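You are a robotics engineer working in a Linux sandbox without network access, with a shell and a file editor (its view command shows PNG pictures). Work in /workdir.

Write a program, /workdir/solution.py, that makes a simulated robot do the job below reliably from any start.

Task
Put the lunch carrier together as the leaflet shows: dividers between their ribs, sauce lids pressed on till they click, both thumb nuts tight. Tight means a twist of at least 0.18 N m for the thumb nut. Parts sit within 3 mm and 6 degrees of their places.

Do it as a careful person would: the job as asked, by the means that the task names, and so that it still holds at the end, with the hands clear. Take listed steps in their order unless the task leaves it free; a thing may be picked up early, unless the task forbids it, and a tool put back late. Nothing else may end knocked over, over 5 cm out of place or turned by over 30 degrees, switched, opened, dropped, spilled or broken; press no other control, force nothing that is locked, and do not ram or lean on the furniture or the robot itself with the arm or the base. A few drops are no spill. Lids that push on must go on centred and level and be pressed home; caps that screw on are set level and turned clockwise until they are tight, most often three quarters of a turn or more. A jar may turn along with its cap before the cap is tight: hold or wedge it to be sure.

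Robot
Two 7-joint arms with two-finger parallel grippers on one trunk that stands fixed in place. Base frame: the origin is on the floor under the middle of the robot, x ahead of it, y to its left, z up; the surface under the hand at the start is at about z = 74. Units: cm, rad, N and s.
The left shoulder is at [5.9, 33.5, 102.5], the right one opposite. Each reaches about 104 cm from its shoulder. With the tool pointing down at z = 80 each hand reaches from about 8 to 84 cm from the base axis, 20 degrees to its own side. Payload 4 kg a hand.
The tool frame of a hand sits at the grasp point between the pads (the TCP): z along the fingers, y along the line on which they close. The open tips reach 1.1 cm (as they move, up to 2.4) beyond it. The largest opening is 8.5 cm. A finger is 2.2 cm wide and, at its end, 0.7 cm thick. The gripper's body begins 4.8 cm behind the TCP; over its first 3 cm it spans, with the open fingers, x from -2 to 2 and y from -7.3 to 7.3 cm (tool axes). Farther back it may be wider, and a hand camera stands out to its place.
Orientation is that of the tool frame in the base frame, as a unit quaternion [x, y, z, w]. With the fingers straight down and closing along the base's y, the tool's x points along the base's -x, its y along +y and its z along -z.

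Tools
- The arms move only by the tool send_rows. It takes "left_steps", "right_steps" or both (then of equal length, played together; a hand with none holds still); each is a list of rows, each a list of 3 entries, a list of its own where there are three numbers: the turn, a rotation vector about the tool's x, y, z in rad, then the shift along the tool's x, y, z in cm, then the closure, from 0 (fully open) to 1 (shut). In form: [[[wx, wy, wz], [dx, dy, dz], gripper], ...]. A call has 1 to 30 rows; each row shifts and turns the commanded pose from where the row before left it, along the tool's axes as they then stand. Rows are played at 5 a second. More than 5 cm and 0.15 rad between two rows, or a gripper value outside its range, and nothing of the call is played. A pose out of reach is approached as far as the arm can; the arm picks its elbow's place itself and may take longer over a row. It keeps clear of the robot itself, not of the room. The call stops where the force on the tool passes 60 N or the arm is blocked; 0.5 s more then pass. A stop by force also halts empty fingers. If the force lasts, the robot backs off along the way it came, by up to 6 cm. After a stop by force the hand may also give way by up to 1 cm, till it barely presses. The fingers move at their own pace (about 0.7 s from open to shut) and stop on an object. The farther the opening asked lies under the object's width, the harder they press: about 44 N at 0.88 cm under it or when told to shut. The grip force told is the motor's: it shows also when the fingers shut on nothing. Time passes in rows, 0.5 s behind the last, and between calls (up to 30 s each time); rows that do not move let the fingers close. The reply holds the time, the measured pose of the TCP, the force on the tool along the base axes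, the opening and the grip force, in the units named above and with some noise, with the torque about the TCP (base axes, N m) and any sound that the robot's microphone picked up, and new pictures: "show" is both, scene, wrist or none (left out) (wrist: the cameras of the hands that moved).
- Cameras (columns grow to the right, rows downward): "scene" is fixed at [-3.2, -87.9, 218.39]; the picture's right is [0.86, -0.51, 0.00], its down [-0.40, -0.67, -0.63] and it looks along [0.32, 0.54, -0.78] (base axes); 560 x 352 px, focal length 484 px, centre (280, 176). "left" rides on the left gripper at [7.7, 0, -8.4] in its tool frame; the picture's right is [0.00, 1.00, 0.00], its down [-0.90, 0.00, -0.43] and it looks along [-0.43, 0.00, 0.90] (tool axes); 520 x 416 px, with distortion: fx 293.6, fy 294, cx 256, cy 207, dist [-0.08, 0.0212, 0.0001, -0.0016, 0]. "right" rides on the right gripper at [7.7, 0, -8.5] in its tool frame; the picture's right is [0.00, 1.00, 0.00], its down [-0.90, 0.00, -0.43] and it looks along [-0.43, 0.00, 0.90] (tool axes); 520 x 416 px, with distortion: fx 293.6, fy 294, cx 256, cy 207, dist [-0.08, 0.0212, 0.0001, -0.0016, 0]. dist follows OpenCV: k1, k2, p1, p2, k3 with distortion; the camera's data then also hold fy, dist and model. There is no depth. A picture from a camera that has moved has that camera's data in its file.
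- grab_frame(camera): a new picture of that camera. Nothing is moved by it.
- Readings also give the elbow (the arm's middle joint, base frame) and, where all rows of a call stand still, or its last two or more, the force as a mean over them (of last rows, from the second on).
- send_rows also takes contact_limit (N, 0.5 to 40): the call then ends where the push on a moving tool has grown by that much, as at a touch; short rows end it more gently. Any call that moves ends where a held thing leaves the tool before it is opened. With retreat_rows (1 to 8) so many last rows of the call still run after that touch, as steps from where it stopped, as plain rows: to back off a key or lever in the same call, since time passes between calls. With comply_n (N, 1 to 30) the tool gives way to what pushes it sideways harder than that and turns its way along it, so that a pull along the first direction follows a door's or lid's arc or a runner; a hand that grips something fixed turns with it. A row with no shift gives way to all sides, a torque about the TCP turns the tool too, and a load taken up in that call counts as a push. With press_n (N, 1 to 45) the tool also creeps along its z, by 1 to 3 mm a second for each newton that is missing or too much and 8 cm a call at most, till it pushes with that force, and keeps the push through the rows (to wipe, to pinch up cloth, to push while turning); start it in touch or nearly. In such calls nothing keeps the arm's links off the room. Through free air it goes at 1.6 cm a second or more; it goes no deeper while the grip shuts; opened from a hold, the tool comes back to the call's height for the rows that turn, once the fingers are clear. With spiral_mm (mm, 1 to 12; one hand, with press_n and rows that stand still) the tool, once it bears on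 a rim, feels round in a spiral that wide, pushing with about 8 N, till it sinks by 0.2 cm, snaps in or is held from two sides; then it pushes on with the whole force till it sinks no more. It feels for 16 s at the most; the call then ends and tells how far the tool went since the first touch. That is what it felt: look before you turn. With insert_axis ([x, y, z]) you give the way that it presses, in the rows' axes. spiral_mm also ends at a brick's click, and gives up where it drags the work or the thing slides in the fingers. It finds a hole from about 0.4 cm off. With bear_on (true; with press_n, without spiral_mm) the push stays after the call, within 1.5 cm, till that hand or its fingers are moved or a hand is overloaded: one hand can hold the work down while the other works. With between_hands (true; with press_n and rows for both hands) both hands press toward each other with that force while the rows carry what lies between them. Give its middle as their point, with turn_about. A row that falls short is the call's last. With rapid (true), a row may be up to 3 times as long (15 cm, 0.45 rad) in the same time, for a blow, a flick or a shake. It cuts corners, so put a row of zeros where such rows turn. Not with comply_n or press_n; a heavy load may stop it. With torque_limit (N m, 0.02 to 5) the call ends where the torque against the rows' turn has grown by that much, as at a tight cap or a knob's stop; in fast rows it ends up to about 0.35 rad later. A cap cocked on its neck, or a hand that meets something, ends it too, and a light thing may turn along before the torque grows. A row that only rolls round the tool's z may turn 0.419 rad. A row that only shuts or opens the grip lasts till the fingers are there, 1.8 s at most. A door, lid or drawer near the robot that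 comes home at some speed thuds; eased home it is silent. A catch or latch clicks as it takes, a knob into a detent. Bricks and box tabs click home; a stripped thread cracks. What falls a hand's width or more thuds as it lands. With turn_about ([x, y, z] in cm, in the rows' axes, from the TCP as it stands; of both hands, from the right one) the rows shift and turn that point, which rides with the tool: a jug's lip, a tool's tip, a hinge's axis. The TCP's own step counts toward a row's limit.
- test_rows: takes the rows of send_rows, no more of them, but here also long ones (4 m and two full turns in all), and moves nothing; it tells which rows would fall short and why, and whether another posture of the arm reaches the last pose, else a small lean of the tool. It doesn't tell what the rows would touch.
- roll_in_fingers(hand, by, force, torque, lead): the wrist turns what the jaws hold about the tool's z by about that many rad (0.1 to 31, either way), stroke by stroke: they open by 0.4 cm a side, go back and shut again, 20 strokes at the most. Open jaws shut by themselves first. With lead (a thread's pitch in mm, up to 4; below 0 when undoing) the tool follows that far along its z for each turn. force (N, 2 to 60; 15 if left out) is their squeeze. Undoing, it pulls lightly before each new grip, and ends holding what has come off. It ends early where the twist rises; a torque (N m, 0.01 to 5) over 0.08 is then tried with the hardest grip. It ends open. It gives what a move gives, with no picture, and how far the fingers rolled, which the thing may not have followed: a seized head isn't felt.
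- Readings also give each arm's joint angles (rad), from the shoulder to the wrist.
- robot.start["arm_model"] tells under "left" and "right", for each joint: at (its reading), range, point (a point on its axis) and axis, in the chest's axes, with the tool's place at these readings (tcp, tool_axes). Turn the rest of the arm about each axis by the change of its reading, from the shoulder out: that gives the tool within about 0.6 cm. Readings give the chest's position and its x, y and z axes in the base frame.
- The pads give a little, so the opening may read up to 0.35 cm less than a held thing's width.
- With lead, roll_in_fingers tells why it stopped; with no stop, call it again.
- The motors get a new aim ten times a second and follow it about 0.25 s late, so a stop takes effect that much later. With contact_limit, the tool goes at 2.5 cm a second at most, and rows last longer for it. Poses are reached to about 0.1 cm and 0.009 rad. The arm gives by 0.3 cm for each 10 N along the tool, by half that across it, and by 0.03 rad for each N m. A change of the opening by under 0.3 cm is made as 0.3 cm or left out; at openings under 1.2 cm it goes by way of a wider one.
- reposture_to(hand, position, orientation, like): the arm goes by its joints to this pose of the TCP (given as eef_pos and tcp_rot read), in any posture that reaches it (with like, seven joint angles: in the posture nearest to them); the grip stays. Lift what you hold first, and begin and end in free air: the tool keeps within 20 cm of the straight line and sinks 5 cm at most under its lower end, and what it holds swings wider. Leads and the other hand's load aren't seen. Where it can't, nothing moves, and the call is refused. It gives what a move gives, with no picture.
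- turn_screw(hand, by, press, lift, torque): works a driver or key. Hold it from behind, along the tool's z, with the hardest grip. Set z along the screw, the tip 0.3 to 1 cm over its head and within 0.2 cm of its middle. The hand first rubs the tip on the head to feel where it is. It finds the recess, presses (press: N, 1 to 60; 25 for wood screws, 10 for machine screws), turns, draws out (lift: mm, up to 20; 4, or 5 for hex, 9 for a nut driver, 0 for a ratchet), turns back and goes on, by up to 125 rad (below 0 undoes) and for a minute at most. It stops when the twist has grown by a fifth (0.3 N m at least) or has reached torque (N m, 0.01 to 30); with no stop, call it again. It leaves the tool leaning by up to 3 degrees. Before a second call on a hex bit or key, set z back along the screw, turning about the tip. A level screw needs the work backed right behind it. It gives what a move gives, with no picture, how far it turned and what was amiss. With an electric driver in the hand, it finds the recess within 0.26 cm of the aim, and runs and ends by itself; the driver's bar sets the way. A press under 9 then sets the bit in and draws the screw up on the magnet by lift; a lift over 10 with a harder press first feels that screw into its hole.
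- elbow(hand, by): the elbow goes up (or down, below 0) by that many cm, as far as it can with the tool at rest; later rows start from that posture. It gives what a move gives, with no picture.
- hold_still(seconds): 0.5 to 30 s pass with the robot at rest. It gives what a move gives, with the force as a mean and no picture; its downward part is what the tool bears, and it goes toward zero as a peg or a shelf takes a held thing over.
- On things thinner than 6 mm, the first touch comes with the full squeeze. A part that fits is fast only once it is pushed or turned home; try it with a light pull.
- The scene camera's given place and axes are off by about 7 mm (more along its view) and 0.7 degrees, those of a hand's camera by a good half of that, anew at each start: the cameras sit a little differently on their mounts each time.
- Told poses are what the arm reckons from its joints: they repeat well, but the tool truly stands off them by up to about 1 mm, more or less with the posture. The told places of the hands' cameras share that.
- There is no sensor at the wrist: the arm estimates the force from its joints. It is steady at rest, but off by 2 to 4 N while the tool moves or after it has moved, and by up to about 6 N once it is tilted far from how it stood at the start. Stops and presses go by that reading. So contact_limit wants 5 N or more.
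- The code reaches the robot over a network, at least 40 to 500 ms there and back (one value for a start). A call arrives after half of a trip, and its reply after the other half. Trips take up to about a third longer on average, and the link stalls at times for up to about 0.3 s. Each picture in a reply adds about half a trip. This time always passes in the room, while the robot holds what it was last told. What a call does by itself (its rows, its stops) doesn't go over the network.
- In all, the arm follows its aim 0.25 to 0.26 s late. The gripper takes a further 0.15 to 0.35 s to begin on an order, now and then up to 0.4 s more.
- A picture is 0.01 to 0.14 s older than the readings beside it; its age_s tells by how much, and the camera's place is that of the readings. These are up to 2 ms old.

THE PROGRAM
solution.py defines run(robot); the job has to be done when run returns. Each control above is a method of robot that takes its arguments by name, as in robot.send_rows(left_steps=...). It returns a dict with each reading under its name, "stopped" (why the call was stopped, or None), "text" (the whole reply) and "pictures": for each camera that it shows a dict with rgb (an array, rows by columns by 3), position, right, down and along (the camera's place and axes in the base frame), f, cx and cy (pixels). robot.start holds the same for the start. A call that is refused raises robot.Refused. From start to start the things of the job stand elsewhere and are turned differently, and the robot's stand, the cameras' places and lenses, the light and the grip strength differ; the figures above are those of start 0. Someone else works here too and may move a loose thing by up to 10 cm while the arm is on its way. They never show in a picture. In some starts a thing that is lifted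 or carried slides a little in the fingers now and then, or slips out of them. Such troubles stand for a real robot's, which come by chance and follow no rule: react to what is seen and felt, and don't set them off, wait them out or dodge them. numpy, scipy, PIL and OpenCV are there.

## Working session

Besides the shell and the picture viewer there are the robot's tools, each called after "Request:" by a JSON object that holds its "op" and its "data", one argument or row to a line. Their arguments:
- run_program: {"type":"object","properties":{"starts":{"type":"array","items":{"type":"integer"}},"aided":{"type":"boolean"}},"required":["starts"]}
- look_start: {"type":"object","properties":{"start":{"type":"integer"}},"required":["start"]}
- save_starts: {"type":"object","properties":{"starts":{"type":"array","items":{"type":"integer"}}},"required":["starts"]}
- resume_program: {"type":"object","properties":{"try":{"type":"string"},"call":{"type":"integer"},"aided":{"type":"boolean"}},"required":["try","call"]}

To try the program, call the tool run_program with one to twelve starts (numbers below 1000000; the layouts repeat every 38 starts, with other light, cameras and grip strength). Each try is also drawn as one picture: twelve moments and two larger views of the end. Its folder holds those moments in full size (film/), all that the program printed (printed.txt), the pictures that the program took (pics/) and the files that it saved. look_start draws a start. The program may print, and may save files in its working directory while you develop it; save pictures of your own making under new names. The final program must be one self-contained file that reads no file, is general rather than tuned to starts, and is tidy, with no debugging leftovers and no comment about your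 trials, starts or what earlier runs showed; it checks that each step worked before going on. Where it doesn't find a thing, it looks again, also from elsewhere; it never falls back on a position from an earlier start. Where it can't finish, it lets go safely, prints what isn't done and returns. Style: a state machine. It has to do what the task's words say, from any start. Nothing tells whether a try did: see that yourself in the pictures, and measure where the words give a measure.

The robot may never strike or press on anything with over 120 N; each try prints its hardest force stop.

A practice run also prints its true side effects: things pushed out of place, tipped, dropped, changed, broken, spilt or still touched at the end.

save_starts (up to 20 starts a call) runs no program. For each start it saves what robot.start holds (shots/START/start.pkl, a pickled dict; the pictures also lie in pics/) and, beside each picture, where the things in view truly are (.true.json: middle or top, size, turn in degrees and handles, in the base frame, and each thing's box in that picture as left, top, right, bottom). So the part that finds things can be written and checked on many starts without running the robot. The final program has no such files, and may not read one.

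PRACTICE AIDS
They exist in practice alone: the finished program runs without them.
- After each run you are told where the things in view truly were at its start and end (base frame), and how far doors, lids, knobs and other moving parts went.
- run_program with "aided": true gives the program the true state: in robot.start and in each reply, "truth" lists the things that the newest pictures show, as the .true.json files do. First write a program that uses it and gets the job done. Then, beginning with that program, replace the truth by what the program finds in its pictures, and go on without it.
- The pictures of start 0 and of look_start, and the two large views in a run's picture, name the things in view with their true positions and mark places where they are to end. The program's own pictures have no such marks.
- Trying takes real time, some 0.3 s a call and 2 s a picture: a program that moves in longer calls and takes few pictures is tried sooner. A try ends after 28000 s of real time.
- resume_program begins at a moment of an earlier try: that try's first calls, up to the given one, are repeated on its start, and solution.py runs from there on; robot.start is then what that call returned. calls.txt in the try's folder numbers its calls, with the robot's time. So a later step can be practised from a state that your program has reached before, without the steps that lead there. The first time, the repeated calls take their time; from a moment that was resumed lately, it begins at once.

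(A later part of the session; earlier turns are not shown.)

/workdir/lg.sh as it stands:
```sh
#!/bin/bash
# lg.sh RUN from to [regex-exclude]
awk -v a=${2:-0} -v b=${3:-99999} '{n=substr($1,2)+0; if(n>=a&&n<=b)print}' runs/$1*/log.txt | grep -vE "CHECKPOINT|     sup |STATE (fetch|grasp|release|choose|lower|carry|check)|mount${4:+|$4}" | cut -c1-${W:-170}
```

Request:
{"op": "run_program", "data": {
  "starts": [114,115,116,117,118,119,120,121,122,123,124,125],
  "aided": true
}}

```text
start 114: the program ran to its end; ended at 115 s after 40 calls; force stops 0; side effects: vianda nut1 is still touched; picture: runs/032_start114/film.png
truly, at the start (base frame, cm): lunch carrier frame middle [61.8, 9.0, 83.8], turned -6.0 degrees; blue enamel pot middle [71.0, 29.5, 77.5], turned -45.0 degrees; steel pot lid middle [72.4, -11.1, 75.6], turned -90.0 degrees; pot divider middle [61.9, -25.6, 76.5], turned -90.0 degrees; white enamel pot middle [49.2, 47.1, 77.5], turned 120.0 degrees; steel pot lid middle [72.4, -25.6, 75.6], turned -90.0 degrees; pot divider middle [56.4, -25.6, 76.5], turned -90.0 degrees; red enamel pot middle [71.0, 44.2, 77.5], turned -45.0 degrees; steel pot lid middle [58.6, -11.1, 75.6], turned -90.0 degrees; yellow sauce cup middle [58.2, 33.0, 76.1], turned -90.0 degrees; orange sauce cup middle [58.2, 25.8, 76.1], turned -90.0 degrees; handle bar middle [48.6, -12.6, 77.2], turned -90.0 degrees; yellow sauce lid middle [50.7, 25.8, 75.4], turned 180.0 degrees; thumb nut middle [51.3, -24.1, 75.6], turned 72.0 degrees; orange sauce lid middle [50.7, 33.0, 75.4], turned 180.0 degrees; thumb nut middle [49.4, -30.9, 75.6], turned -180.0 degrees
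truly, at the end (base frame, cm): lunch carrier frame middle [61.8, 9.0, 83.8], turned -6.0 degrees; blue enamel pot middle [71.0, 29.5, 77.5], turned -45.0 degrees; steel pot lid middle [72.4, -11.1, 75.6], turned -90.0 degrees; pot divider middle [61.9, -25.6, 76.5], turned -90.0 degrees; white enamel pot middle [49.2, 47.1, 77.5], turned 120.0 degrees; steel pot lid middle [72.4, -25.6, 75.6], turned -90.0 degrees; pot divider middle [56.4, -25.6, 76.5], turned -90.0 degrees; red enamel pot middle [71.0, 44.2, 77.5], turned -45.0 degrees; steel pot lid middle [58.6, -11.1, 75.6], turned -90.0 degrees; yellow sauce cup middle [58.2, 33.0, 76.1], turned -90.0 degrees; orange sauce cup middle [58.2, 25.8, 76.1], turned -90.0 degrees; handle bar middle [48.6, -12.6, 77.2], turned -90.0 degrees; yellow sauce lid middle [50.7, 25.8, 75.4], turned 180.0 degrees; thumb nut middle [51.3, -24.1, 75.6], turned 72.0 degrees; orange sauce lid middle [50.7, 33.0, 75.4], turned 180.0 degrees; thumb nut middle [49.3, -30.9, 79.1], turned -176.0 degrees
no way to drop

start 115: the program ran to its end; ended at 122 s after 42 calls; force stops 0; side effects: vianda nut0 is still touched; picture: runs/032_start115/film.png
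truly, at the start (base frame, cm): lunch carrier frame middle [67.6, 13.8, 83.8], turned 11.0 degrees; blue enamel pot middle [70.6, 35.2, 77.5], turned -52.0 degrees; steel pot lid middle [72.8, -6.4, 75.6], turned -93.0 degrees; pot divider middle [61.6, -20.4, 76.5], turned -93.0 degrees; white enamel pot middle [49.8, 55.2, 77.5], turned 44.0 degrees; steel pot lid middle [70.2, -21.3, 75.6], turned -116.0 degrees; pot divider middle [56.1, -20.1, 76.5], turned -93.0 degrees; red enamel pot middle [77.4, 50.6, 77.5], turned 170.0 degrees; steel pot lid middle [59.1, -5.7, 75.6], turned -93.0 degrees; yellow sauce cup middle [58.3, 40.3, 76.1], turned -97.0 degrees; orange sauce cup middle [57.4, 33.1, 76.1], turned -97.0 degrees; handle bar middle [49.0, -6.7, 77.2], turned -93.0 degrees; yellow sauce lid middle [50.0, 34.0, 75.4], turned 173.0 degrees; thumb nut middle [49.2, -19.3, 75.6], turned 177.0 degrees; orange sauce lid middle [50.9, 41.2, 75.4], turned 173.0 degrees; thumb nut middle [48.9, -25.0, 75.6], turned 177.0 degrees
truly, at the end (base frame, cm): lunch carrier frame middle [67.6, 13.8, 83.8], turned 11.0 degrees; blue enamel pot middle [70.6, 35.2, 77.5], turned -52.0 degrees; steel pot lid middle [72.8, -6.4, 75.6], turned -93.0 degrees; pot divider middle [61.6, -20.4, 76.5], turned -93.0 degrees; white enamel pot middle [49.8, 55.2, 77.5], turned 44.0 degrees; steel pot lid middle [70.2, -21.3, 75.6], turned -116.0 degrees; pot divider middle [56.1, -20.1, 76.5], turned -93.0 degrees; red enamel pot middle [77.4, 50.6, 77.5], turned 170.0 degrees; steel pot lid middle [59.1, -5.7, 75.6], turned -93.0 degrees; yellow sauce cup middle [58.3, 40.3, 76.1], turned -97.0 degrees; orange sauce cup middle [57.4, 33.1, 76.1], turned -97.0 degrees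; handle bar middle [49.0, -6.7, 77.2], turned -93.0 degrees; thumb nut middle [49.1, -19.2, 79.1], turned 176.0 degrees; orange sauce lid middle [50.9, 41.2, 75.4], turned 173.0 degrees; thumb nut middle [48.9, -25.0, 75.6], turned 177.0 degrees; pot lid board middle [62.5, -13.4, 75.1], turned -93.0 degrees
no way to drop

start 116: the program ran to its end; ended at 363 s after 115 calls; force stops 0; side effects: none; picture: runs/032_start116/film.png
truly, at the start (base frame, cm): lunch carrier frame middle [69.2, 15.4, 83.8], turned 170.0 degrees; blue enamel pot middle [73.7, 31.0, 77.5], turned -168.0 degrees; steel pot lid middle [75.4, -6.3, 75.6], turned -89.0 degrees; pot divider middle [65.1, -20.9, 76.5], turned -89.0 degrees; white enamel pot middle [48.6, 55.3, 77.5], turned -161.0 degrees; steel pot lid middle [75.6, -20.8, 75.6], turned -89.0 degrees; pot divider middle [59.6, -21.0, 76.5], turned -89.0 degrees; red enamel pot middle [70.0, 49.2, 77.5], turned -45.0 degrees; steel pot lid middle [61.6, -6.5, 75.6], turned -89.0 degrees; yellow sauce cup middle [57.2, 38.0, 76.1], turned -90.0 degrees; orange sauce cup middle [51.4, 7.9, 75.3], turned 80.0 degrees; handle bar middle [51.6, -8.1, 77.2], turned -89.0 degrees; yellow sauce lid middle [49.8, 30.7, 75.4], turned -180.0 degrees; thumb nut middle [52.6, -20.6, 75.6], turned -179.0 degrees; orange sauce lid middle [49.7, 37.9, 75.4], turned -180.0 degrees; thumb nut middle [52.7, -26.4, 75.6], turned -179.0 degrees
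truly, at the end (base frame, cm): lunch carrier frame middle [69.3, 15.0, 83.8], turned 173.0 degrees; blue enamel pot middle [73.7, 31.0, 77.5], turned -168.0 degrees; pot divider middle [65.1, -20.9, 76.5], turned -89.0 degrees; white enamel pot middle [48.6, 55.3, 77.5], turned -161.0 degrees; steel pot lid middle [75.6, -20.8, 75.6], turned -89.0 degrees; pot divider middle [59.6, -21.0, 76.5], turned -89.0 degrees; red enamel pot middle [70.0, 49.2, 77.5], turned -45.0 degrees; steel pot lid middle [61.6, -6.5, 75.6], turned -89.0 degrees; yellow sauce cup middle [57.2, 38.0, 76.1], turned -90.0 degrees; orange sauce cup middle [51.4, 7.9, 75.3], turned 80.0 degrees; handle bar middle [51.6, -8.1, 77.2], turned -89.0 degrees; yellow sauce lid middle [49.8, 30.7, 75.4], turned -180.0 degrees; thumb nut middle [52.6, -20.6, 75.6], turned -179.0 degrees; orange sauce lid middle [49.7, 37.9, 75.4], turned -180.0 degrees; thumb nut middle [58.0, 22.9, 74.8], turned -20.0 degrees; enamel pot board middle [61.7, 42.0, 74.4], turned -90.0 degrees
end 58.02,22.89,74.00 yaw 0.0 tilt 0.2

start 117: the program ran to its end; ended at 101 s after 41 calls; force stops 0; side effects: vianda nut0 is still touched; picture: runs/032_start117/film.png
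truly, at the start (base frame, cm): lunch carrier frame middle [67.0, 10.7, 83.8], turned -92.0 degrees; blue enamel pot middle [80.4, 26.8, 77.5], turned 171.0 degrees; steel pot lid middle [78.5, -12.3, 75.6], turned -96.0 degrees; pot divider middle [66.6, -25.6, 76.5], turned -96.0 degrees; white enamel pot middle [59.4, 44.2, 77.5], turned -45.0 degrees; steel pot lid middle [77.1, -26.7, 75.6], turned -96.0 degrees; pot divider middle [61.1, -25.1, 76.5], turned -96.0 degrees; red enamel pot middle [79.7, 44.6, 77.5], turned -151.0 degrees; steel pot lid middle [64.8, -10.9, 75.6], turned -96.0 degrees; yellow sauce cup middle [63.2, 33.0, 76.1], turned -90.0 degrees; orange sauce cup middle [57.0, 15.7, 75.3], turned 66.0 degrees; handle bar middle [54.7, -11.4, 77.2], turned -96.0 degrees; yellow sauce lid middle [55.7, 25.8, 75.4], turned 180.0 degrees; thumb nut middle [54.2, -23.9, 75.6], turned 174.0 degrees; orange sauce lid middle [55.7, 33.0, 75.4], turned 180.0 degrees; thumb nut middle [53.6, -29.6, 75.6], turned 174.0 degrees
truly, at the end (base frame, cm): lunch carrier frame middle [67.0, 10.7, 83.8], turned -92.0 degrees; blue enamel pot middle [80.4, 26.8, 77.5], turned 171.0 degrees; steel pot lid middle [78.5, -12.3, 75.6], turned -96.0 degrees; pot divider middle [66.6, -25.6, 76.5], turned -96.0 degrees; white enamel pot middle [59.4, 44.2, 77.5], turned -45.0 degrees; steel pot lid middle [77.1, -26.7, 75.6], turned -96.0 degrees; pot divider middle [61.1, -25.1, 76.5], turned -96.0 degrees; red enamel pot middle [79.7, 44.6, 77.5], turned -151.0 degrees; steel pot lid middle [64.8, -10.9, 75.6], turned -96.0 degrees; yellow sauce cup middle [63.2, 33.0, 76.1], turned -90.0 degrees; orange sauce cup middle [57.0, 15.7, 75.3], turned 66.0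 degrees; handle bar middle [54.7, -11.4, 77.2], turned -96.0 degrees; yellow sauce lid middle [55.7, 25.8, 75.4], turned 180.0 degrees; thumb nut middle [54.2, -23.8, 79.1], turned 175.0 degrees; orange sauce lid middle [55.7, 33.0, 75.4], turned 180.0 degrees; thumb nut middle [53.6, -29.6, 75.6], turned 174.0 degrees
no way to drop

start 118: the program ran to its end; ended at 172 s after 65 calls; force stops 0; side effects: none; picture: runs/032_start118/film.png
truly, at the start (base frame, cm): lunch carrier frame middle [69.3, 2.8, 83.8], turned -87.0 degrees; blue enamel pot middle [76.0, 24.5, 77.5], turned -45.0 degrees; steel pot lid middle [77.7, -15.5, 75.6], turned -90.0 degrees; pot divider middle [67.2, -30.0, 76.5], turned -90.0 degrees; white enamel pot middle [57.6, 49.3, 77.3], turned -67.0 degrees; steel pot lid middle [77.7, -30.0, 75.6], turned -90.0 degrees; pot divider middle [61.7, -30.0, 76.5], turned -90.0 degrees; red enamel pot middle [76.0, 39.2, 77.5], turned -45.0 degrees; steel pot lid middle [63.9, -15.5, 75.6], turned -90.0 degrees; yellow sauce cup middle [63.2, 28.0, 76.1], turned -90.0 degrees; orange sauce cup middle [57.7, 9.8, 75.3], turned -126.0 degrees; handle bar middle [52.4, -18.6, 77.2], turned 100.0 degrees; yellow sauce lid middle [55.7, 20.8, 75.4], turned 180.0 degrees; thumb nut middle [56.0, -29.6, 75.6], turned -11.0 degrees; orange sauce lid middle [55.7, 28.0, 75.4], turned 180.0 degrees; thumb nut middle [57.6, -37.3, 75.6], turned 127.0 degrees
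truly, at the end (base frame, cm): lunch carrier frame middle [69.3, 2.8, 83.8], turned -87.0 degrees; blue enamel pot middle [76.0, 24.5, 77.5], turned -45.0 degrees; steel pot lid middle [77.7, -15.5, 75.6], turned -90.0 degrees; pot divider middle [67.2, -30.0, 76.5], turned -90.0 degrees; white enamel pot middle [57.6, 49.3, 77.3], turned -67.0 degrees; steel pot lid middle [77.7, -30.0, 75.6], turned -90.0 degrees; pot divider middle [61.7, -30.0, 76.5], turned -90.0 degrees; red enamel pot middle [76.0, 39.2, 77.5], turned -45.0 degrees; steel pot lid middle [63.9, -15.5, 75.6], turned -90.0 degrees; yellow sauce cup middle [63.2, 28.0, 76.1], turned -90.0 degrees; orange sauce cup middle [57.7, 9.8, 75.3], turned -126.0 degrees; handle bar middle [52.4, -18.6, 77.2], turned 100.0 degrees; yellow sauce lid middle [55.7, 20.8, 75.4], turned 180.0 degrees; thumb nut middle [55.2, -31.9, 75.6], turned -20.0 degrees; orange sauce lid middle [55.7, 28.0, 75.4], turned 180.0 degrees; thumb nut middle [57.6, -37.3, 75.6], turned 127.0 degrees
end 55.30,-31.92,74.74 yaw -0.2 tilt 1.6

start 119: the program ran to its end; ended at 111 s after 40 calls; force stops 0; side effects: vianda nut0 is still touched; picture: runs/032_start119/film.png
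truly, at the start (base frame, cm): lunch carrier frame middle [65.4, 10.2, 83.8], turned -81.0 degrees; blue enamel pot middle [70.7, 30.4, 77.5], turned -46.0 degrees; steel pot lid middle [73.8, -11.1, 75.6], turned -92.0 degrees; pot divider middle [62.9, -25.3, 76.5], turned -92.0 degrees; white enamel pot middle [51.8, 52.2, 77.5], turned -85.0 degrees; steel pot lid middle [75.3, -24.8, 75.6], turned 84.0 degrees; pot divider middle [57.4, -25.1, 76.5], turned -92.0 degrees; red enamel pot middle [70.9, 45.1, 77.5], turned -46.0 degrees; steel pot lid middle [60.0, -10.7, 75.6], turned -92.0 degrees; yellow sauce cup middle [58.0, 34.1, 76.1], turned -91.0 degrees; orange sauce cup middle [50.9, 9.3, 75.3], turned -112.0 degrees; handle bar middle [49.9, -11.9, 77.2], turned -92.0 degrees; yellow sauce lid middle [50.4, 27.0, 75.4], turned 179.0 degrees; thumb nut middle [50.4, -24.4, 75.6], turned 178.0 degrees; orange sauce lid middle [50.5, 34.2, 75.4], turned 179.0 degrees; thumb nut middle [49.1, -28.9, 75.6], turned 7.0 degrees
truly, at the end (base frame, cm): lunch carrier frame middle [65.4, 10.2, 83.8], turned -81.0 degrees; blue enamel pot middle [70.7, 30.4, 77.5], turned -46.0 degrees; steel pot lid middle [73.8, -11.1, 75.6], turned -92.0 degrees; pot divider middle [62.9, -25.3, 76.5], turned -92.0 degrees; white enamel pot middle [51.8, 52.2, 77.5], turned -85.0 degrees; steel pot lid middle [75.3, -24.8, 75.6], turned 84.0 degrees; pot divider middle [57.4, -25.1, 76.5], turned -92.0 degrees; red enamel pot middle [70.9, 45.1, 77.5], turned -46.0 degrees; steel pot lid middle [60.0, -10.7, 75.6], turned -92.0 degrees; yellow sauce cup middle [58.0, 34.1, 76.1], turned -91.0 degrees; orange sauce cup middle [50.9, 9.3, 75.3], turned -112.0 degrees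; handle bar middle [49.9, -11.9, 77.2], turned -92.0 degrees; yellow sauce lid middle [50.4, 27.0, 75.4], turned 179.0 degrees; thumb nut middle [50.4, -24.3, 79.1], turned -176.0 degrees; orange sauce lid middle [50.5, 34.2, 75.4], turned 179.0 degrees; thumb nut middle [49.1, -28.9, 75.6], turned 7.0 degrees
no way to drop

start 120: the program ran to its end; ended at 724 s after 276 calls; force stops 0; side effects: none; picture: runs/032_start120/film.png
truly, at the start (base frame, cm): lunch carrier frame middle [64.7, 19.8, 83.8], turned -86.0 degrees; blue enamel pot middle [70.3, 40.3, 77.5], turned -44.0 degrees; steel pot lid middle [72.7, -0.5, 75.6], turned -90.0 degrees; pot divider middle [62.2, -15.0, 76.5], turned -90.0 degrees; white enamel pot middle [48.7, 63.4, 77.5], turned -68.0 degrees; steel pot lid middle [72.7, -15.0, 75.6], turned -90.0 degrees; pot divider middle [56.7, -15.0, 76.5], turned -90.0 degrees; red enamel pot middle [69.9, 55.0, 77.5], turned -44.0 degrees; steel pot lid middle [58.9, -0.5, 75.6], turned -90.0 degrees; yellow sauce cup middle [57.4, 43.5, 76.1], turned -89.0 degrees; orange sauce cup middle [51.1, 16.2, 75.3], turned 41.0 degrees; handle bar middle [48.9, -2.0, 77.2], turned -90.0 degrees; yellow sauce lid middle [50.1, 36.1, 75.4], turned -179.0 degrees; thumb nut middle [49.7, -14.5, 75.6], turned 180.0 degrees; orange sauce lid middle [49.9, 43.3, 75.4], turned -179.0 degrees; thumb nut middle [49.0, -21.9, 75.6], turned -34.0 degrees
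truly, at the end (base frame, cm): lunch carrier frame middle [64.7, 19.8, 83.8], turned -86.0 degrees; blue enamel pot middle [70.3, 40.3, 77.5], turned -44.0 degrees; steel pot lid middle [72.7, -0.5, 75.6], turned -90.0 degrees; pot divider middle [62.2, -15.0, 76.5], turned -90.0 degrees; white enamel pot middle [48.7, 63.4, 77.5], turned -68.0 degrees; steel pot lid middle [72.7, -15.0, 75.6], turned -90.0 degrees; pot divider middle [56.7, -15.0, 76.5], turned -90.0 degrees; red enamel pot middle [69.9, 55.0, 77.5], turned -44.0 degrees; steel pot lid middle [58.9, -0.5, 75.6], turned -90.0 degrees; yellow sauce cup middle [57.4, 43.5, 76.1], turned -89.0 degrees; orange sauce cup middle [51.1, 16.2, 75.3], turned 41.0 degrees; handle bar middle [48.9, -2.0, 77.2], turned -90.0 degrees; yellow sauce lid middle [50.1, 36.1, 75.4], turned -179.0 degrees; orange sauce lid middle [49.9, 43.3, 75.4], turned -179.0 degrees; thumb nut middle [57.0, 29.0, 74.8], turned -115.0 degrees; enamel pot board middle [61.8, 47.6, 74.4], turned -89.0 degrees
setback it has been moved
end 56.92,28.98,74.03 yaw -0.3 tilt 4.5

start 121: the program ran to its end; ended at 109 s after 40 calls; force stops 0; side effects: vianda nut0 is still touched; picture: runs/032_start121/film.png
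truly, at the start (base frame, cm): lunch carrier frame middle [71.3, 16.3, 83.8], turned -172.0 degrees; blue enamel pot middle [75.8, 34.8, 77.5], turned -44.0 degrees; steel pot lid middle [80.2, -7.9, 75.6], turned -92.0 degrees; pot divider middle [69.3, -22.1, 76.5], turned -92.0 degrees; white enamel pot middle [56.0, 52.1, 77.5], turned 78.0 degrees; steel pot lid middle [79.8, -22.4, 75.6], turned -92.0 degrees; pot divider middle [63.8, -21.9, 76.5], turned -92.0 degrees; red enamel pot middle [75.6, 49.5, 77.5], turned -44.0 degrees; steel pot lid middle [66.4, -7.5, 75.6], turned -92.0 degrees; yellow sauce cup middle [63.0, 38.1, 76.1], turned -89.0 degrees; orange sauce cup middle [57.8, 12.3, 75.3], turned -35.0 degrees; handle bar middle [56.4, -8.7, 77.2], turned -92.0 degrees; yellow sauce lid middle [55.6, 30.7, 75.4], turned -179.0 degrees; thumb nut middle [56.8, -21.2, 75.6], turned 178.0 degrees; orange sauce lid middle [55.5, 37.9, 75.4], turned -179.0 degrees; thumb nut middle [56.7, -27.0, 75.6], turned 178.0 degrees
truly, at the end (base frame, cm): lunch carrier frame middle [71.3, 16.3, 83.8], turned -172.0 degrees; blue enamel pot middle [75.8, 34.8, 77.5], turned -44.0 degrees; steel pot lid middle [80.2, -7.9, 75.6], turned -92.0 degrees; pot divider middle [69.3, -22.1, 76.5], turned -92.0 degrees; white enamel pot middle [56.0, 52.1, 77.5], turned 78.0 degrees; steel pot lid middle [79.8, -22.4, 75.6], turned -92.0 degrees; pot divider middle [63.8, -21.9, 76.5], turned -92.0 degrees; red enamel pot middle [75.6, 49.5, 77.5], turned -44.0 degrees; steel pot lid middle [66.4, -7.5, 75.6], turned -92.0 degrees; yellow sauce cup middle [63.0, 38.1, 76.1], turned -89.0 degrees; orange sauce cup middle [57.8, 12.3, 75.3], turned -35.0 degrees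; handle bar middle [56.4, -8.7, 77.2], turned -92.0 degrees; yellow sauce lid middle [55.6, 30.7, 75.4], turned -179.0 degrees; thumb nut middle [56.8, -21.2, 79.1], turned 178.0 degrees; orange sauce lid middle [55.5, 37.9, 75.4], turned -179.0 degrees; thumb nut middle [56.7, -27.0, 75.6], turned 178.0 degrees
no way to drop

start 122: the program ran to its end; ended at 254 s after 111 calls; force stops 0; side effects: none; picture: runs/032_start122/film.png
truly, at the start (base frame, cm): lunch carrier frame middle [69.6, 10.1, 83.8], turned 162.0 degrees; blue enamel pot middle [71.0, 29.5, 77.5], turned -45.0 degrees; steel pot lid middle [72.7, -10.5, 75.6], turned -90.0 degrees; pot divider middle [62.2, -25.0, 76.5], turned -90.0 degrees; white enamel pot middle [52.9, 54.1, 77.3], turned 101.0 degrees; steel pot lid middle [72.7, -25.0, 75.6], turned -90.0 degrees; pot divider middle [56.7, -25.0, 76.5], turned -90.0 degrees; red enamel pot middle [71.0, 44.2, 77.5], turned -45.0 degrees; steel pot lid middle [57.7, -11.5, 75.6], turned 152.0 degrees; yellow sauce cup middle [45.2, 39.7, 75.9], turned 8.0 degrees; orange sauce cup middle [52.5, 13.9, 75.3], turned -18.0 degrees; handle bar middle [46.2, -13.4, 77.2], turned -90.0 degrees; yellow sauce lid middle [50.7, 25.8, 75.4], turned 180.0 degrees; thumb nut middle [49.8, -25.8, 75.6], turned -168.0 degrees; orange sauce lid middle [50.7, 33.0, 75.4], turned 180.0 degrees; thumb nut middle [50.5, -32.3, 75.6], turned 63.0 degrees
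truly, at the end (base frame, cm): lunch carrier frame middle [52.1, 7.9, 83.8], turned 134.0 degrees; blue enamel pot middle [52.1, 7.8, 77.2], turned -46.0 degrees; steel pot lid middle [72.7, -10.5, 75.6], turned -90.0 degrees; pot divider middle [62.2, -25.0, 76.5], turned -90.0 degrees; white enamel pot middle [52.9, 54.1, 77.3], turned 101.0 degrees; steel pot lid middle [72.7, -25.0, 75.6], turned -90.0 degrees; pot divider middle [56.7, -25.0, 76.5], turned -90.0 degrees; red enamel pot middle [71.0, 44.2, 77.5], turned -45.0 degrees; steel pot lid middle [57.7, -11.5, 75.6], turned 152.0 degrees; yellow sauce cup middle [45.2, 39.7, 75.9], turned 8.0 degrees; orange sauce cup middle [59.1, 28.0, 76.1], turned -19.0 degrees; handle bar middle [46.2, -13.4, 77.2], turned -90.0 degrees; yellow sauce lid middle [50.7, 25.8, 75.4], turned 180.0 degrees; thumb nut middle [49.8, -25.8, 75.6], turned -168.0 degrees; orange sauce lid middle [50.7, 33.0, 75.4], turned 180.0 degrees; thumb nut middle [50.5, -32.3, 75.6], turned 63.0 degrees
setback it does not go in
done 1

start 123: the program ran to its end; ended at 237 s after 110 calls; force stops 0; side effects: none; picture: runs/032_start123/film.png
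truly, at the start (base frame, cm): lunch carrier frame middle [65.5, -2.0, 83.8], turned -92.0 degrees; blue enamel pot middle [70.8, 20.3, 77.5], turned -47.0 degrees; steel pot lid middle [72.7, -20.5, 75.6], turned -90.0 degrees; pot divider middle [62.2, -35.0, 76.5], turned -90.0 degrees; white enamel pot middle [51.0, 45.2, 77.4], turned -89.0 degrees; steel pot lid middle [72.7, -35.0, 75.6], turned -90.0 degrees; pot divider middle [56.7, -35.0, 76.5], turned -90.0 degrees; red enamel pot middle [71.2, 35.0, 77.5], turned -47.0 degrees; steel pot lid middle [58.9, -20.5, 75.6], turned -90.0 degrees; yellow sauce cup middle [51.0, 32.9, 76.1], turned 87.0 degrees; orange sauce cup middle [52.4, 4.8, 75.3], turned -144.0 degrees; handle bar middle [48.9, -22.0, 77.2], turned -90.0 degrees; yellow sauce lid middle [50.4, 17.2, 75.4], turned 178.0 degrees; thumb nut middle [51.2, -33.1, 75.6], turned 44.0 degrees; orange sauce lid middle [50.6, 24.4, 75.4], turned 178.0 degrees; thumb nut middle [50.9, -42.0, 75.6], turned 79.0 degrees
truly, at the end (base frame, cm): lunch carrier frame middle [54.0, -1.0, 83.8], turned -46.0 degrees; blue enamel pot middle [54.0, -1.0, 77.2], turned -46.0 degrees; steel pot lid middle [72.7, -20.5, 75.6], turned -90.0 degrees; pot divider middle [62.2, -35.0, 76.5], turned -90.0 degrees; white enamel pot middle [51.0, 45.2, 77.4], turned -89.0 degrees; steel pot lid middle [72.7, -35.0, 75.6], turned -90.0 degrees; pot divider middle [56.7, -35.0, 76.5], turned -90.0 degrees; red enamel pot middle [71.2, 35.0, 77.5], turned -47.0 degrees; steel pot lid middle [58.9, -20.5, 75.6], turned -90.0 degrees; yellow sauce cup middle [51.0, 32.9, 76.1], turned 87.0 degrees; orange sauce cup middle [49.0, 11.1, 75.3], turned -146.0 degrees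; handle bar middle [48.9, -22.0, 77.2], turned -90.0 degrees; yellow sauce lid middle [50.4, 17.2, 75.4], turned 178.0 degrees; thumb nut middle [51.2, -33.1, 75.6], turned 44.0 degrees; orange sauce lid middle [50.6, 24.4, 75.4], turned 178.0 degrees; thumb nut middle [50.9, -42.0, 75.6], turned 79.0 degrees
setback it has caught on a rod and turned in the fingers
done 1

start 124: the program ran to its end; ended at 213 s after 92 calls; force stops 0; side effects: none; picture: runs/032_start124/film.png
truly, at the start (base frame, cm): lunch carrier frame middle [70.3, 9.1, 83.8], turned -127.0 degrees; blue enamel pot middle [71.0, 29.5, 77.5], turned -45.0 degrees; steel pot lid middle [72.7, -10.5, 75.6], turned -90.0 degrees; pot divider middle [62.2, -25.0, 76.5], turned -90.0 degrees; white enamel pot middle [52.1, 47.5, 77.5], turned 70.0 degrees; steel pot lid middle [72.7, -25.0, 75.6], turned -90.0 degrees; pot divider middle [56.7, -25.0, 76.5], turned -90.0 degrees; red enamel pot middle [71.0, 44.2, 77.5], turned -45.0 degrees; steel pot lid middle [58.9, -10.5, 75.6], turned -90.0 degrees; yellow sauce cup middle [58.2, 33.0, 76.1], turned -90.0 degrees; orange sauce cup middle [58.2, 25.8, 76.1], turned -90.0 degrees; handle bar middle [48.9, -12.0, 77.2], turned -90.0 degrees; yellow sauce lid middle [50.7, 25.8, 75.4], turned 180.0 degrees; thumb nut middle [51.7, -25.1, 75.6], turned 139.0 degrees; orange sauce lid middle [50.7, 33.0, 75.4], turned 180.0 degrees; thumb nut middle [49.9, -31.9, 75.6], turned -134.0 degrees
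truly, at the end (base frame, cm): lunch carrier frame middle [52.1, 8.0, 83.8], turned -46.0 degrees; blue enamel pot middle [52.1, 8.0, 77.2], turned -46.0 degrees; steel pot lid middle [72.7, -10.5, 75.6], turned -90.0 degrees; pot divider middle [62.2, -25.0, 76.5], turned -90.0 degrees; white enamel pot middle [52.1, 47.5, 77.5], turned 70.0 degrees; steel pot lid middle [72.7, -25.0, 75.6], turned -90.0 degrees; pot divider middle [56.7, -25.0, 76.5], turned -90.0 degrees; red enamel pot middle [71.0, 44.2, 77.5], turned -45.0 degrees; steel pot lid middle [58.9, -10.5, 75.6], turned -90.0 degrees; yellow sauce cup middle [58.2, 33.0, 76.1], turned -90.0 degrees; orange sauce cup middle [58.2, 25.8, 76.1], turned -90.0 degrees; handle bar middle [48.9, -12.0, 77.2], turned -90.0 degrees; yellow sauce lid middle [50.7, 25.8, 75.4], turned 180.0 degrees; thumb nut middle [51.7, -25.1, 75.6], turned 139.0 degrees; orange sauce lid middle [50.7, 33.0, 75.4], turned 180.0 degrees; thumb nut middle [49.9, -31.9, 75.6], turned -134.0 degrees
setback it does not go in
done 1

start 125: the program ran to its end; ended at 316 s after 138 calls; force stops 0; side effects: none; picture: runs/032_start125/film.png
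truly, at the start (base frame, cm): lunch carrier frame middle [69.3, 9.5, 83.8], turned 155.0 degrees; blue enamel pot middle [71.0, 29.5, 77.5], turned -45.0 degrees; steel pot lid middle [72.7, -10.5, 75.6], turned -90.0 degrees; pot divider middle [62.2, -25.0, 76.5], turned -90.0 degrees; white enamel pot middle [48.8, 47.4, 77.5], turned 86.0 degrees; steel pot lid middle [72.7, -25.0, 75.6], turned -90.0 degrees; pot divider middle [56.7, -25.0, 76.5], turned -90.0 degrees; red enamel pot middle [71.0, 44.2, 77.5], turned -45.0 degrees; steel pot lid middle [58.9, -10.5, 75.6], turned -90.0 degrees; yellow sauce cup middle [58.2, 33.0, 76.1], turned -90.0 degrees; orange sauce cup middle [51.6, 12.1, 75.3], turned -138.0 degrees; handle bar middle [63.5, -36.4, 76.4], turned 2.0 degrees; yellow sauce lid middle [50.7, 25.8, 75.4], turned 180.0 degrees; thumb nut middle [49.7, -24.5, 75.6], turned 180.0 degrees; orange sauce lid middle [50.7, 33.0, 75.4], turned 180.0 degrees; thumb nut middle [49.7, -30.3, 75.6], turned 180.0 degrees
truly, at the end (base frame, cm): lunch carrier frame middle [52.1, 7.9, 83.8], turned 137.0 degrees; blue enamel pot middle [52.1, 7.9, 77.2], turned -43.0 degrees; steel pot lid middle [72.7, -10.5, 75.6], turned -90.0 degrees; pot divider middle [62.2, -25.0, 76.5], turned -90.0 degrees; white enamel pot middle [48.8, 47.4, 77.5], turned 86.0 degrees; steel pot lid middle [72.7, -25.0, 75.6], turned -90.0 degrees; pot divider middle [56.7, -25.0, 76.5], turned -90.0 degrees; red enamel pot middle [71.0, 44.2, 77.5], turned -45.0 degrees; steel pot lid middle [58.9, -10.5, 75.6], turned -90.0 degrees; yellow sauce cup middle [58.2, 33.0, 76.1], turned -90.0 degrees; orange sauce cup middle [59.1, 41.8, 76.1], turned -101.0 degrees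; handle bar middle [63.5, -36.4, 76.4], turned 2.0 degrees; yellow sauce lid middle [50.7, 25.8, 75.4], turned 180.0 degrees; thumb nut middle [49.7, -24.5, 75.6], turned 180.0 degrees; orange sauce lid middle [50.7, 33.0, 75.4], turned 180.0 degrees; thumb nut middle [49.7, -30.3, 75.6], turned 180.0 degrees
setback it has caught on a rod and turned in the fingers
setback it does not go in
done 1
```

```bash
cd /workdir; for s in 116 120; do echo == $s; W=200 ./lg.sh 032_start$s 30 400 "CHECKPOINT|sup 0\.[0-9]* [0-9]* [0-9]*$|candidates" | head -90; done
```

```text
== 116
[30] site 50.00,10.00,74.00 yaw -45.0 tilt 0.0 ['frame 69.24,15.32,73.95 yaw 170.3 tilt 0.2', 'white pot 48.59,55.33,74.78 yaw 18.6 tilt 0.4', 'blue pot 73.72,30.92,74.77 yaw 12.2 tilt 0.5', 'red pot 
[32]   refit nut 52.69,-26.43,74.74 yaw -0.2 tilt 6.1 moved [0.06 0.13 0.14] sup 0.58 29 [0.11 0.13 0.24]
[34]   refit nut 52.63,-26.53,74.88 yaw -0.2 tilt 5.2 moved [-0.06 -0.1   0.13] sup 0.55 70 [0.05 0.06 0.08]
[34]   refit nut 52.71,-26.44,74.83 yaw -0.2 tilt 0.0 moved [ 0.08  0.09 -0.05] sup 0.57 71 [0.02 0.03 0.07]
[36]   last look [-0.01 -0.02  0.03] 0.48 38
[38]   at grasp [0.05 0.01 0.05] gap 2.6 27.8
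[40]   held nut [0. 0. 0.] [0. 0. 0.] 2.6
[41] DROP 55.00,-25.88,87.50 yaw 57.9 tilt 150.3
[42]    KEY heard thud
[43] STATE recover nut
[45] STATE search nut
[51]   at seat? 52.09,-26.86,74.48 yaw 3.0 tilt 3.5 0.1
[51]   located nut 53.75,-24.12,74.24 yaw 3.0 tilt 1.7 0.74
[51] STATE examine nut
[65]   nut 53.70,-24.10,74.30 yaw -0.0 tilt 3.4 0.69 15.575558 47.398087
[65] ==  nut left 9.54 -0.76,-1.32,-0.78 yaw -120.0 tilt 124.0 to 58.21,24.02,75.24 yaw -11.4 tilt 90.0
[69]   refit nut 53.78,-24.09,76.43 yaw 0.0 tilt 176.8 moved [-0.04  0.02  0.06] sup 0.76 32 [0.06 0.13 0.21]
[71]   refit nut 53.75,-24.11,76.40 yaw 0.0 tilt 178.1 moved [-0.03 -0.02 -0.04] sup 0.73 74 [0.04 0.05 0.07]
[71]   refit nut 53.69,-23.99,76.38 yaw 0.0 tilt 0.0 moved [-0.06  0.12 -0.02] sup 0.21 77 [0.03 0.04 0.15]
[73]   last look [ 0.01 -0.01  0.01] 0.28 42
[75]   at grasp [-0.02 -0.04  0.05] gap 2.44 27.8
[77]   held nut [ 0.04 -0.02  0.05] [0.09 0.21 0.13] 2.44
[80]   held nut [ 0.01 -0.02 -0.02] [0.02 0.15 0.03] 2.44
[82]   set down 0.03 [-0.3 -1.1  1.6]
[84] STATE examine nut
[92]   nut 58.10,24.01,75.15 yaw -13.9 tilt 89.6 0.66 25.523602 3.298204
[92] ==  nut left 8.32 0.00,1.37,2.58 yaw 90.0 tilt 48.0 to 58.00,23.00,74.00 yaw 0.0 tilt 0.0
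[94]   refit nut 57.97,23.97,75.30 yaw -14.0 tilt 89.3 moved [-0.13 -0.04  0.14] sup 0.54 42 [0.16 0.1  0.16]
[96]   refit nut 58.10,24.05,75.16 yaw -14.4 tilt 88.1 moved [ 0.13  0.08 -0.14] sup 0.53 84 [0.05 0.03 0.05]
[96]   refit nut 58.43,23.87,75.21 yaw -14.4 tilt 0.0 moved [ 0.33 -0.18  0.04] sup 0.07 84 [0.08 0.12 0.12]
[98]   last look [ 0.01 -0.03 -0.02] 0.46 42
[100]   at grasp [-0.07 -0.13  0.28] gap 2.56 27.8
[102]   held nut [ 0.02 -0.   -0.01] [-0.08 -0.23 -0.09] 2.56
[105]   held nut [-0.02  0.    0.01] [0.08 0.23 0.09] 2.56
[107]   set down 0.01 [-0.5 -1.8  1.8]
[109] STATE examine nut
[115]   nut 58.02,22.89,74.00 yaw 0.0 tilt 0.2 0.8 39.903793 20.771555
[115] END real 678.33 cpu 65.37
== 120
[30] site 50.00,15.00,74.00 yaw -45.0 tilt 0.0 ['frame 64.66,19.78,73.91 yaw 93.5 tilt 0.1', 'blue pot 70.24,40.33,74.75 yaw 136.4 tilt 0.1', 'white pot 48.59,63.08,74.73 yaw 111.7 tilt 7.6', 'red pot
[32]   refit nut 48.95,-21.81,74.76 yaw -0.1 tilt 5.5 moved [0.15 0.11 0.13] sup 0.65 30 [0.13 0.1  0.23]
[34]   refit nut 48.88,-21.88,74.89 yaw -0.1 tilt 4.6 moved [-0.07 -0.07  0.13] sup 0.72 64 [0.05 0.06 0.08]
[34]   refit nut 48.97,-21.87,74.87 yaw -0.1 tilt 0.0 moved [ 0.09  0.   -0.02] sup 0.76 65 [0.02 0.03 0.07]
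[36]   last look [-0.01 -0.    0.03] 0.58 36
[38]   at grasp [ 0.03 -0.02  0.01] gap 2.44 41.7
[40]   held nut [ 0.01 -0.    0.01] [0.01 0.01 0.01] 2.44
[41] DROP 49.01,-21.95,91.52 yaw 22.4 tilt 120.1
[42]    KEY heard thud
[43] STATE recover nut
[45] STATE search nut
[51]   at seat? 48.76,-21.94,73.62 yaw 3.0 tilt 5.5 0.09
[51]   located nut 48.43,-27.77,73.43 yaw 0.0 tilt 1.1 0.82
[51] STATE examine nut
[65]   nut 48.42,-27.82,73.45 yaw -0.0 tilt 2.5 0.79 9.190018 32.135075
[65] ==  nut left 6.71 -1.32,0.35,-0.98 yaw -15.0 tilt 132.0 to 57.09,30.04,75.24 yaw -5.1 tilt 90.0
[69]   refit nut 48.32,-27.72,75.74 yaw -0.0 tilt 177.9 moved [-0.17  0.05  0.21] sup 0.6 42 [0.14 0.05 0.14]
[71]   refit nut 48.44,-27.79,75.59 yaw 0.1 tilt 179.4 moved [ 0.12 -0.07 -0.15] sup 0.49 84 [0.05 0.04 0.04]
[71]   refit nut 48.39,-27.57,75.57 yaw 0.1 tilt 0.0 moved [-0.05  0.22 -0.02] sup 0.07 84 [0.14 0.07 0.13]
[74]   last look [-0.09 -0.05  0.01] 0.51 42
[76]   at grasp [ 0.05 -0.02  0.02] gap 2.44 42.0
[78]   held nut [0.04 0.   0.01] [-0.27 -0.21  0.3 ] 2.44
[81]   held nut [0.   0.01 0.01] [ 0.15 -0.07 -0.16] 2.44
[83]   set down -0.05 [ 1.6 -0.3  0.5]
[85] STATE examine nut
[91]   nut 57.17,30.10,75.24 yaw -6.2 tilt 89.9 0.6 4.0150957 4.4623938
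[91] ==  nut left 5.07 -0.00,-1.37,2.58 yaw 90.0 tilt 48.0 to 57.00,29.00,74.00 yaw 0.0 tilt 0.0
[93]   refit nut 56.89,28.10,75.36 yaw -5.5 tilt 89.6 moved [-0.05  0.07  0.12] sup 0.62 42 [0.11 0.09 0.23]
[95]   refit nut 56.97,28.02,75.15 yaw -5.6 tilt 88.5 moved [ 0.08 -0.08 -0.21] sup 0.47 84 [0.05 0.04 0.1 ]
[95]   refit nut 57.15,28.32,75.14 yaw -5.6 tilt 0.0 moved [ 0.18  0.3  -0.01] sup 0.03 78 [0.09 0.1  0.18]
[98]   last look [-0.01 -0.02  0.02] 0.23 42
[98] SETBACK it has been moved
[98] STATE recover nut
[100] STATE search nut
[106]   at seat? 57.05,28.99,74.03 yaw -0.0 tilt 0.0 0.56
[106]   rel [ 0.05 -0.01  0.03] tilt 0.01 yaw 0.0
[106] STATE examine nut
[113]   nut 57.18,30.12,75.21 yaw -6.3 tilt 90.9 0.63 5.059922 5.747441
[113] ==  nut left 5.07 -0.00,-1.37,2.58 yaw 90.0 tilt 48.0 to 57.00,29.00,74.00 yaw 0.0 tilt 0.0
[115]   refit nut 56.90,28.06,75.30 yaw -5.5 tilt 88.8 moved [-0.05  0.    0.11] sup 0.56 42 [0.11 0.1  0.25]
[117]   refit nut 56.95,28.02,75.19 yaw -5.4 tilt 88.2 moved [ 0.05 -0.04 -0.11] sup 0.48 84 [0.05 0.03 0.1 ]
[117]   refit nut 57.13,28.20,75.17 yaw -5.4 tilt 0.0 moved [ 0.18  0.18 -0.01] sup 0.03 74 [0.1  0.11 0.19]
[123]   last look [-0.01 -0.    0.01] 0.27 42
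[125]   at grasp [-0.03  0.02  0.01] gap 2.44 42.2
[127]   held nut [0. 0. 0.] [0. 0. 0.] 2.44
[130]   held nut [-0.01 -0.02 -0.03] [-0.17 -0.91  0.19] 2.44
[132]   set down -0.14 [-0.5 -1.8 -0.9]
[134] STATE examine nut
[140]   nut 57.12,29.00,73.46 yaw -0.0 tilt 2.2 0.78 23.9992 86.413635
[140] ==  nut left 8.16 -0.39,-1.47,-0.78 yaw -105.0 tilt 124.0 to 57.09,30.04,75.24 yaw -5.1 tilt 90.0
[142]   refit nut 57.02,28.93,75.57 yaw -0.0 tilt 177.9 moved [-0.02 -0.06  0.03] sup 0.57 26 [0.14 0.11 0.24]
[144]   refit nut 57.06,28.96,75.56 yaw -0.0 tilt 177.8 moved [ 0.03  0.03 -0.02] sup 0.57 67 [0.05 0.06 0.08]
[144]   refit nut 57.05,29.18,75.47 yaw -0.0 tilt 0.0 moved [-0.01  0.22 -0.09] sup 0.17 71 [0.04 0.05 0.16]
[146]   last look [-0.03  0.    0.02] 0.4 42
[148]   at grasp [ 0.01 -0.06 -0.  ] gap 2.56 41.8
[150]   held nut [0.03 0.02 0.01] [-0.1  -0.01 -0.14] 2.56
[152]   held nut [ 0.   -0.01 -0.01] [0.02 0.06 0.04] 2.56
[154]   set down -0.0 [-0.9 -1.3 -0.1]
[156] STATE examine nut
[163]   nut 57.49,30.04,75.19 yaw -3.2 tilt 90.3 0.6 5.1652513 6.450869
[163] ==  nut left 5.11 -0.00,-1.37,2.58 yaw 90.0 tilt 48.0 to 57.00,29.00,74.00 yaw 0.0 tilt 0.0
[165]   refit nut 57.37,27.97,75.29 yaw -2.2 tilt 89.2 moved [-0.01  0.01  0.11] sup 0.57 42 [0.12 0.09 0.25]
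[167]   refit nut 57.41,27.92,75.14 yaw -2.4 tilt 88.1 moved [ 0.05 -0.05 -0.15] sup 0.46 84 [0.05 0.03 0.11]
[167]   refit nut 57.56,28.08,75.14 yaw -2.4 tilt 0.0 moved [ 0.14  0.16 -0.  ] sup 0.05 82 [0.08 0.08 0.18]
[169]   last look [-0.02  0.01  0.02] 0.34 42
[171]   at grasp [ 0.    0.01 -0.03] gap 2.4 41.8
[173]   held nut [0. 0. 0.] [0. 0. 0.] 2.4
[176]   held nut [ 0.   -0.01  0.03] [-0.23  1.38  0.25] 2.4
[178]   set down -0.13 [-0.1 -2.1  0.2]
[180] STATE examine nut
[186]   nut 57.09,28.98,73.50 yaw -0.0 tilt 2.3 0.77 24.290781 89.24867
[186] ==  nut left 8.07 -0.39,-1.47,-0.78 yaw -105.0 tilt 124.0 to 57.09,30.04,75.24 yaw -5.1 tilt 90.0
[188]   refit nut 57.03,28.92,75.63 yaw -0.0 tilt 177.7 moved [-0.   -0.01  0.05] sup 0.6 28 [0.13 0.09 0.23]
[190]   refit nut 57.06,28.93,75.60 yaw 0.0 tilt 177.6 moved [ 0.03  0.   -0.03] sup 0.52 69 [0.05 0.06 0.09]
[190]   refit nut 57.05,29.18,75.60 yaw 0.0 tilt 0.0 moved [-0.01  0.25 -0.  ] sup 0.22 73 [0.03 0.04 0.13]
[192]   last look [-0.01  0.02  0.02] 0.39 42
[194]   at grasp [ 0.02 -0.08  0.03] gap 2.56 41.7
[196]   held nut [0. 0. 0.] [0. 0. 0.] 2.56
[198]   held nut [ 0.01  0.   -0.  ] [-0.07 -0.02 -0.11] 2.56
[200]   set down -0.06 [-0.1 -0.8  0.5]
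[202] STATE examine nut
[209]   nut 57.43,30.07,75.15 yaw -0.7 tilt 87.5 0.56 6.4240875 7.416968
[209] ==  nut left 5.16 -0.00,-1.37,2.58 yaw 90.0 tilt 48.0 to 57.00,29.00,74.00 yaw 0.0 tilt 0.0
[211]   refit nut 56.86,27.79,75.23 yaw 0.1 tilt 92.4 moved [-0.54 -0.2  -0.01] sup 0.39 42 [0.1  0.1  0.24]
[213]   refit nut 57.43,27.92,75.11 yaw -1.4 tilt 89.9 moved [ 0.57  0.13 -0.12] sup 0.46 84 [0.05 0.04 0.11]
[213]   refit nut 57.51,28.08,75.09 yaw -1.4 tilt 0.0 moved [ 0.09  0.16 -0.02] sup 0.03 84 [0.1  0.09 0.18]
[216]   last look [-0.01 -0.03  0.01] 0.22 42
[218]   at grasp [0.03 0.03 0.07] gap 2.4 42.3
[220]   held nut [0. 0. 0.] [0. 0. 0.] 2.4
[222]   held nut [-0.01 -0.01  0.02] [-0.25  1.01  0.27] 2.4
```

```bash
cd /workdir; cat lg.sh; for s in 123 125; do echo == $s; grep -n -B8 -A14 "caught on" runs/032_start$s/log.txt | grep -v CHECKP | cut -c1-170; done
```

```text
#!/bin/bash
# lg.sh RUN from to [regex-exclude]
awk -v a=${2:-0} -v b=${3:-99999} '{n=substr($1,2)+0; if(n>=a&&n<=b)print}' runs/$1*/log.txt | grep -vE "CHECKPOINT|     sup |STATE (fetch|grasp|release|choose|lower|carry|check)|mount${4:+|$4}" | cut -c1-${W:-170}
== 123
101-[89]      sup 0.7 0.7 99 99
102-[89]   held blue pot [-0.01  0.   -0.  ] [-0.02 -0.05 -0.05] 0.43
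103-[89]   refit frame 54.03,-1.04,74.01 yaw 134.4 tilt 0.0 moved [-0.   -0.01 -0.  ] sup 0.66 268 [0.02 0.02 0.06]
104-[89] STATE lower blue pot
106-[90]   settled [-0.02 -0.01 14.74] [ 0.18 -0.15  0.14] [ 0.7  0.  -0.4]
107-[92]      sup 0.14 0.61 101 93
108-[92]   held blue pot [-0.46 -0.05 -0.18] [ 1.07 -7.22 -0.12] 0.47
109:[92] SETBACK it has caught on a rod and turned in the fingers
110-[92] STATE recover blue pot
112-[94] STATE carry blue pot
114-[96]      sup 0.69 0.69 98 98
115-[96]   held blue pot [-0.01  0.04  0.06] [-0.59  0.05 -0.06] 0.47
116-[96]   refit frame 54.04,-1.04,74.02 yaw 134.2 tilt 0.1 moved [0.18 0.18 0.01] sup 0.6 161 [0.03 0.03 0.11]
117-[98]      sup 0.7 0.71 99 100
118-[98]   held blue pot [-0.01 -0.    0.01] [-0.05 -0.05 -0.01] 0.47
119-[98]   refit frame 54.03,-1.03,74.04 yaw 134.2 tilt 0.1 moved [-0.01  0.01  0.02] sup 0.66 243 [0.02 0.02 0.09]
120-[98] STATE lower blue pot
122-[100]   settled [ 0.02 -0.01 14.73] [ 0.04 -0.15  0.04] [ 0.7 -0.5 -0.6]
123-[102]      sup 0.66 0.67 98 98
== 125
101-[87]      sup 0.51 0.52 93 91
102-[87]   held blue pot [-0.01  0.   -0.  ] [ 0.03 -0.02 -0.09] 0.44
103-[87]   refit frame 51.91,8.02,73.93 yaw 134.7 tilt 0.1 moved [0.01 0.01 0.01] sup 0.63 277 [0.02 0.02 0.08]
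104-[87] STATE lower blue pot
106-[92]   settled [ 0.01 -0.02 14.78] [-0.29  0.03  0.09] [ 0.7 -1.1 -0.1]
107-[94]      sup 0.15 0.62 96 90
108-[94]   held blue pot [-0.49 -0.04 -0.15] [ 0.76 -7.38 -0.37] 0.48
109:[94] SETBACK it has caught on a rod and turned in the fingers
110-[94] STATE recover blue pot
112-[96] STATE carry blue pot
114-[98]      sup 0.61 0.61 94 95
115-[98]   held blue pot [0.03 0.02 0.06] [-0.38  0.29  0.12] 0.48
116-[98]   refit frame 51.91,7.99,73.91 yaw 134.5 tilt 0.2 moved [-0.14 -0.16 -0.02] sup 0.66 195 [0.03 0.03 0.09]
117-[100]      sup 0.63 0.63 94 95
118-[100]   held blue pot [-0.01  0.   -0.01] [-0.04 -0.16 -0.07] 0.48
119-[100]   refit frame 51.91,8.01,73.91 yaw 134.7 tilt 0.1 moved [0.   0.01 0.  ] sup 0.67 276 [0.02 0.02 0.09]
120-[100] STATE lower blue pot
122-[105]   settled [ 0.04 -0.02 14.76] [-0.07  0.21  0.09] [ 0.9 -0.9 -0.3]
123-[107]      sup 0.63 0.62 91 93
```

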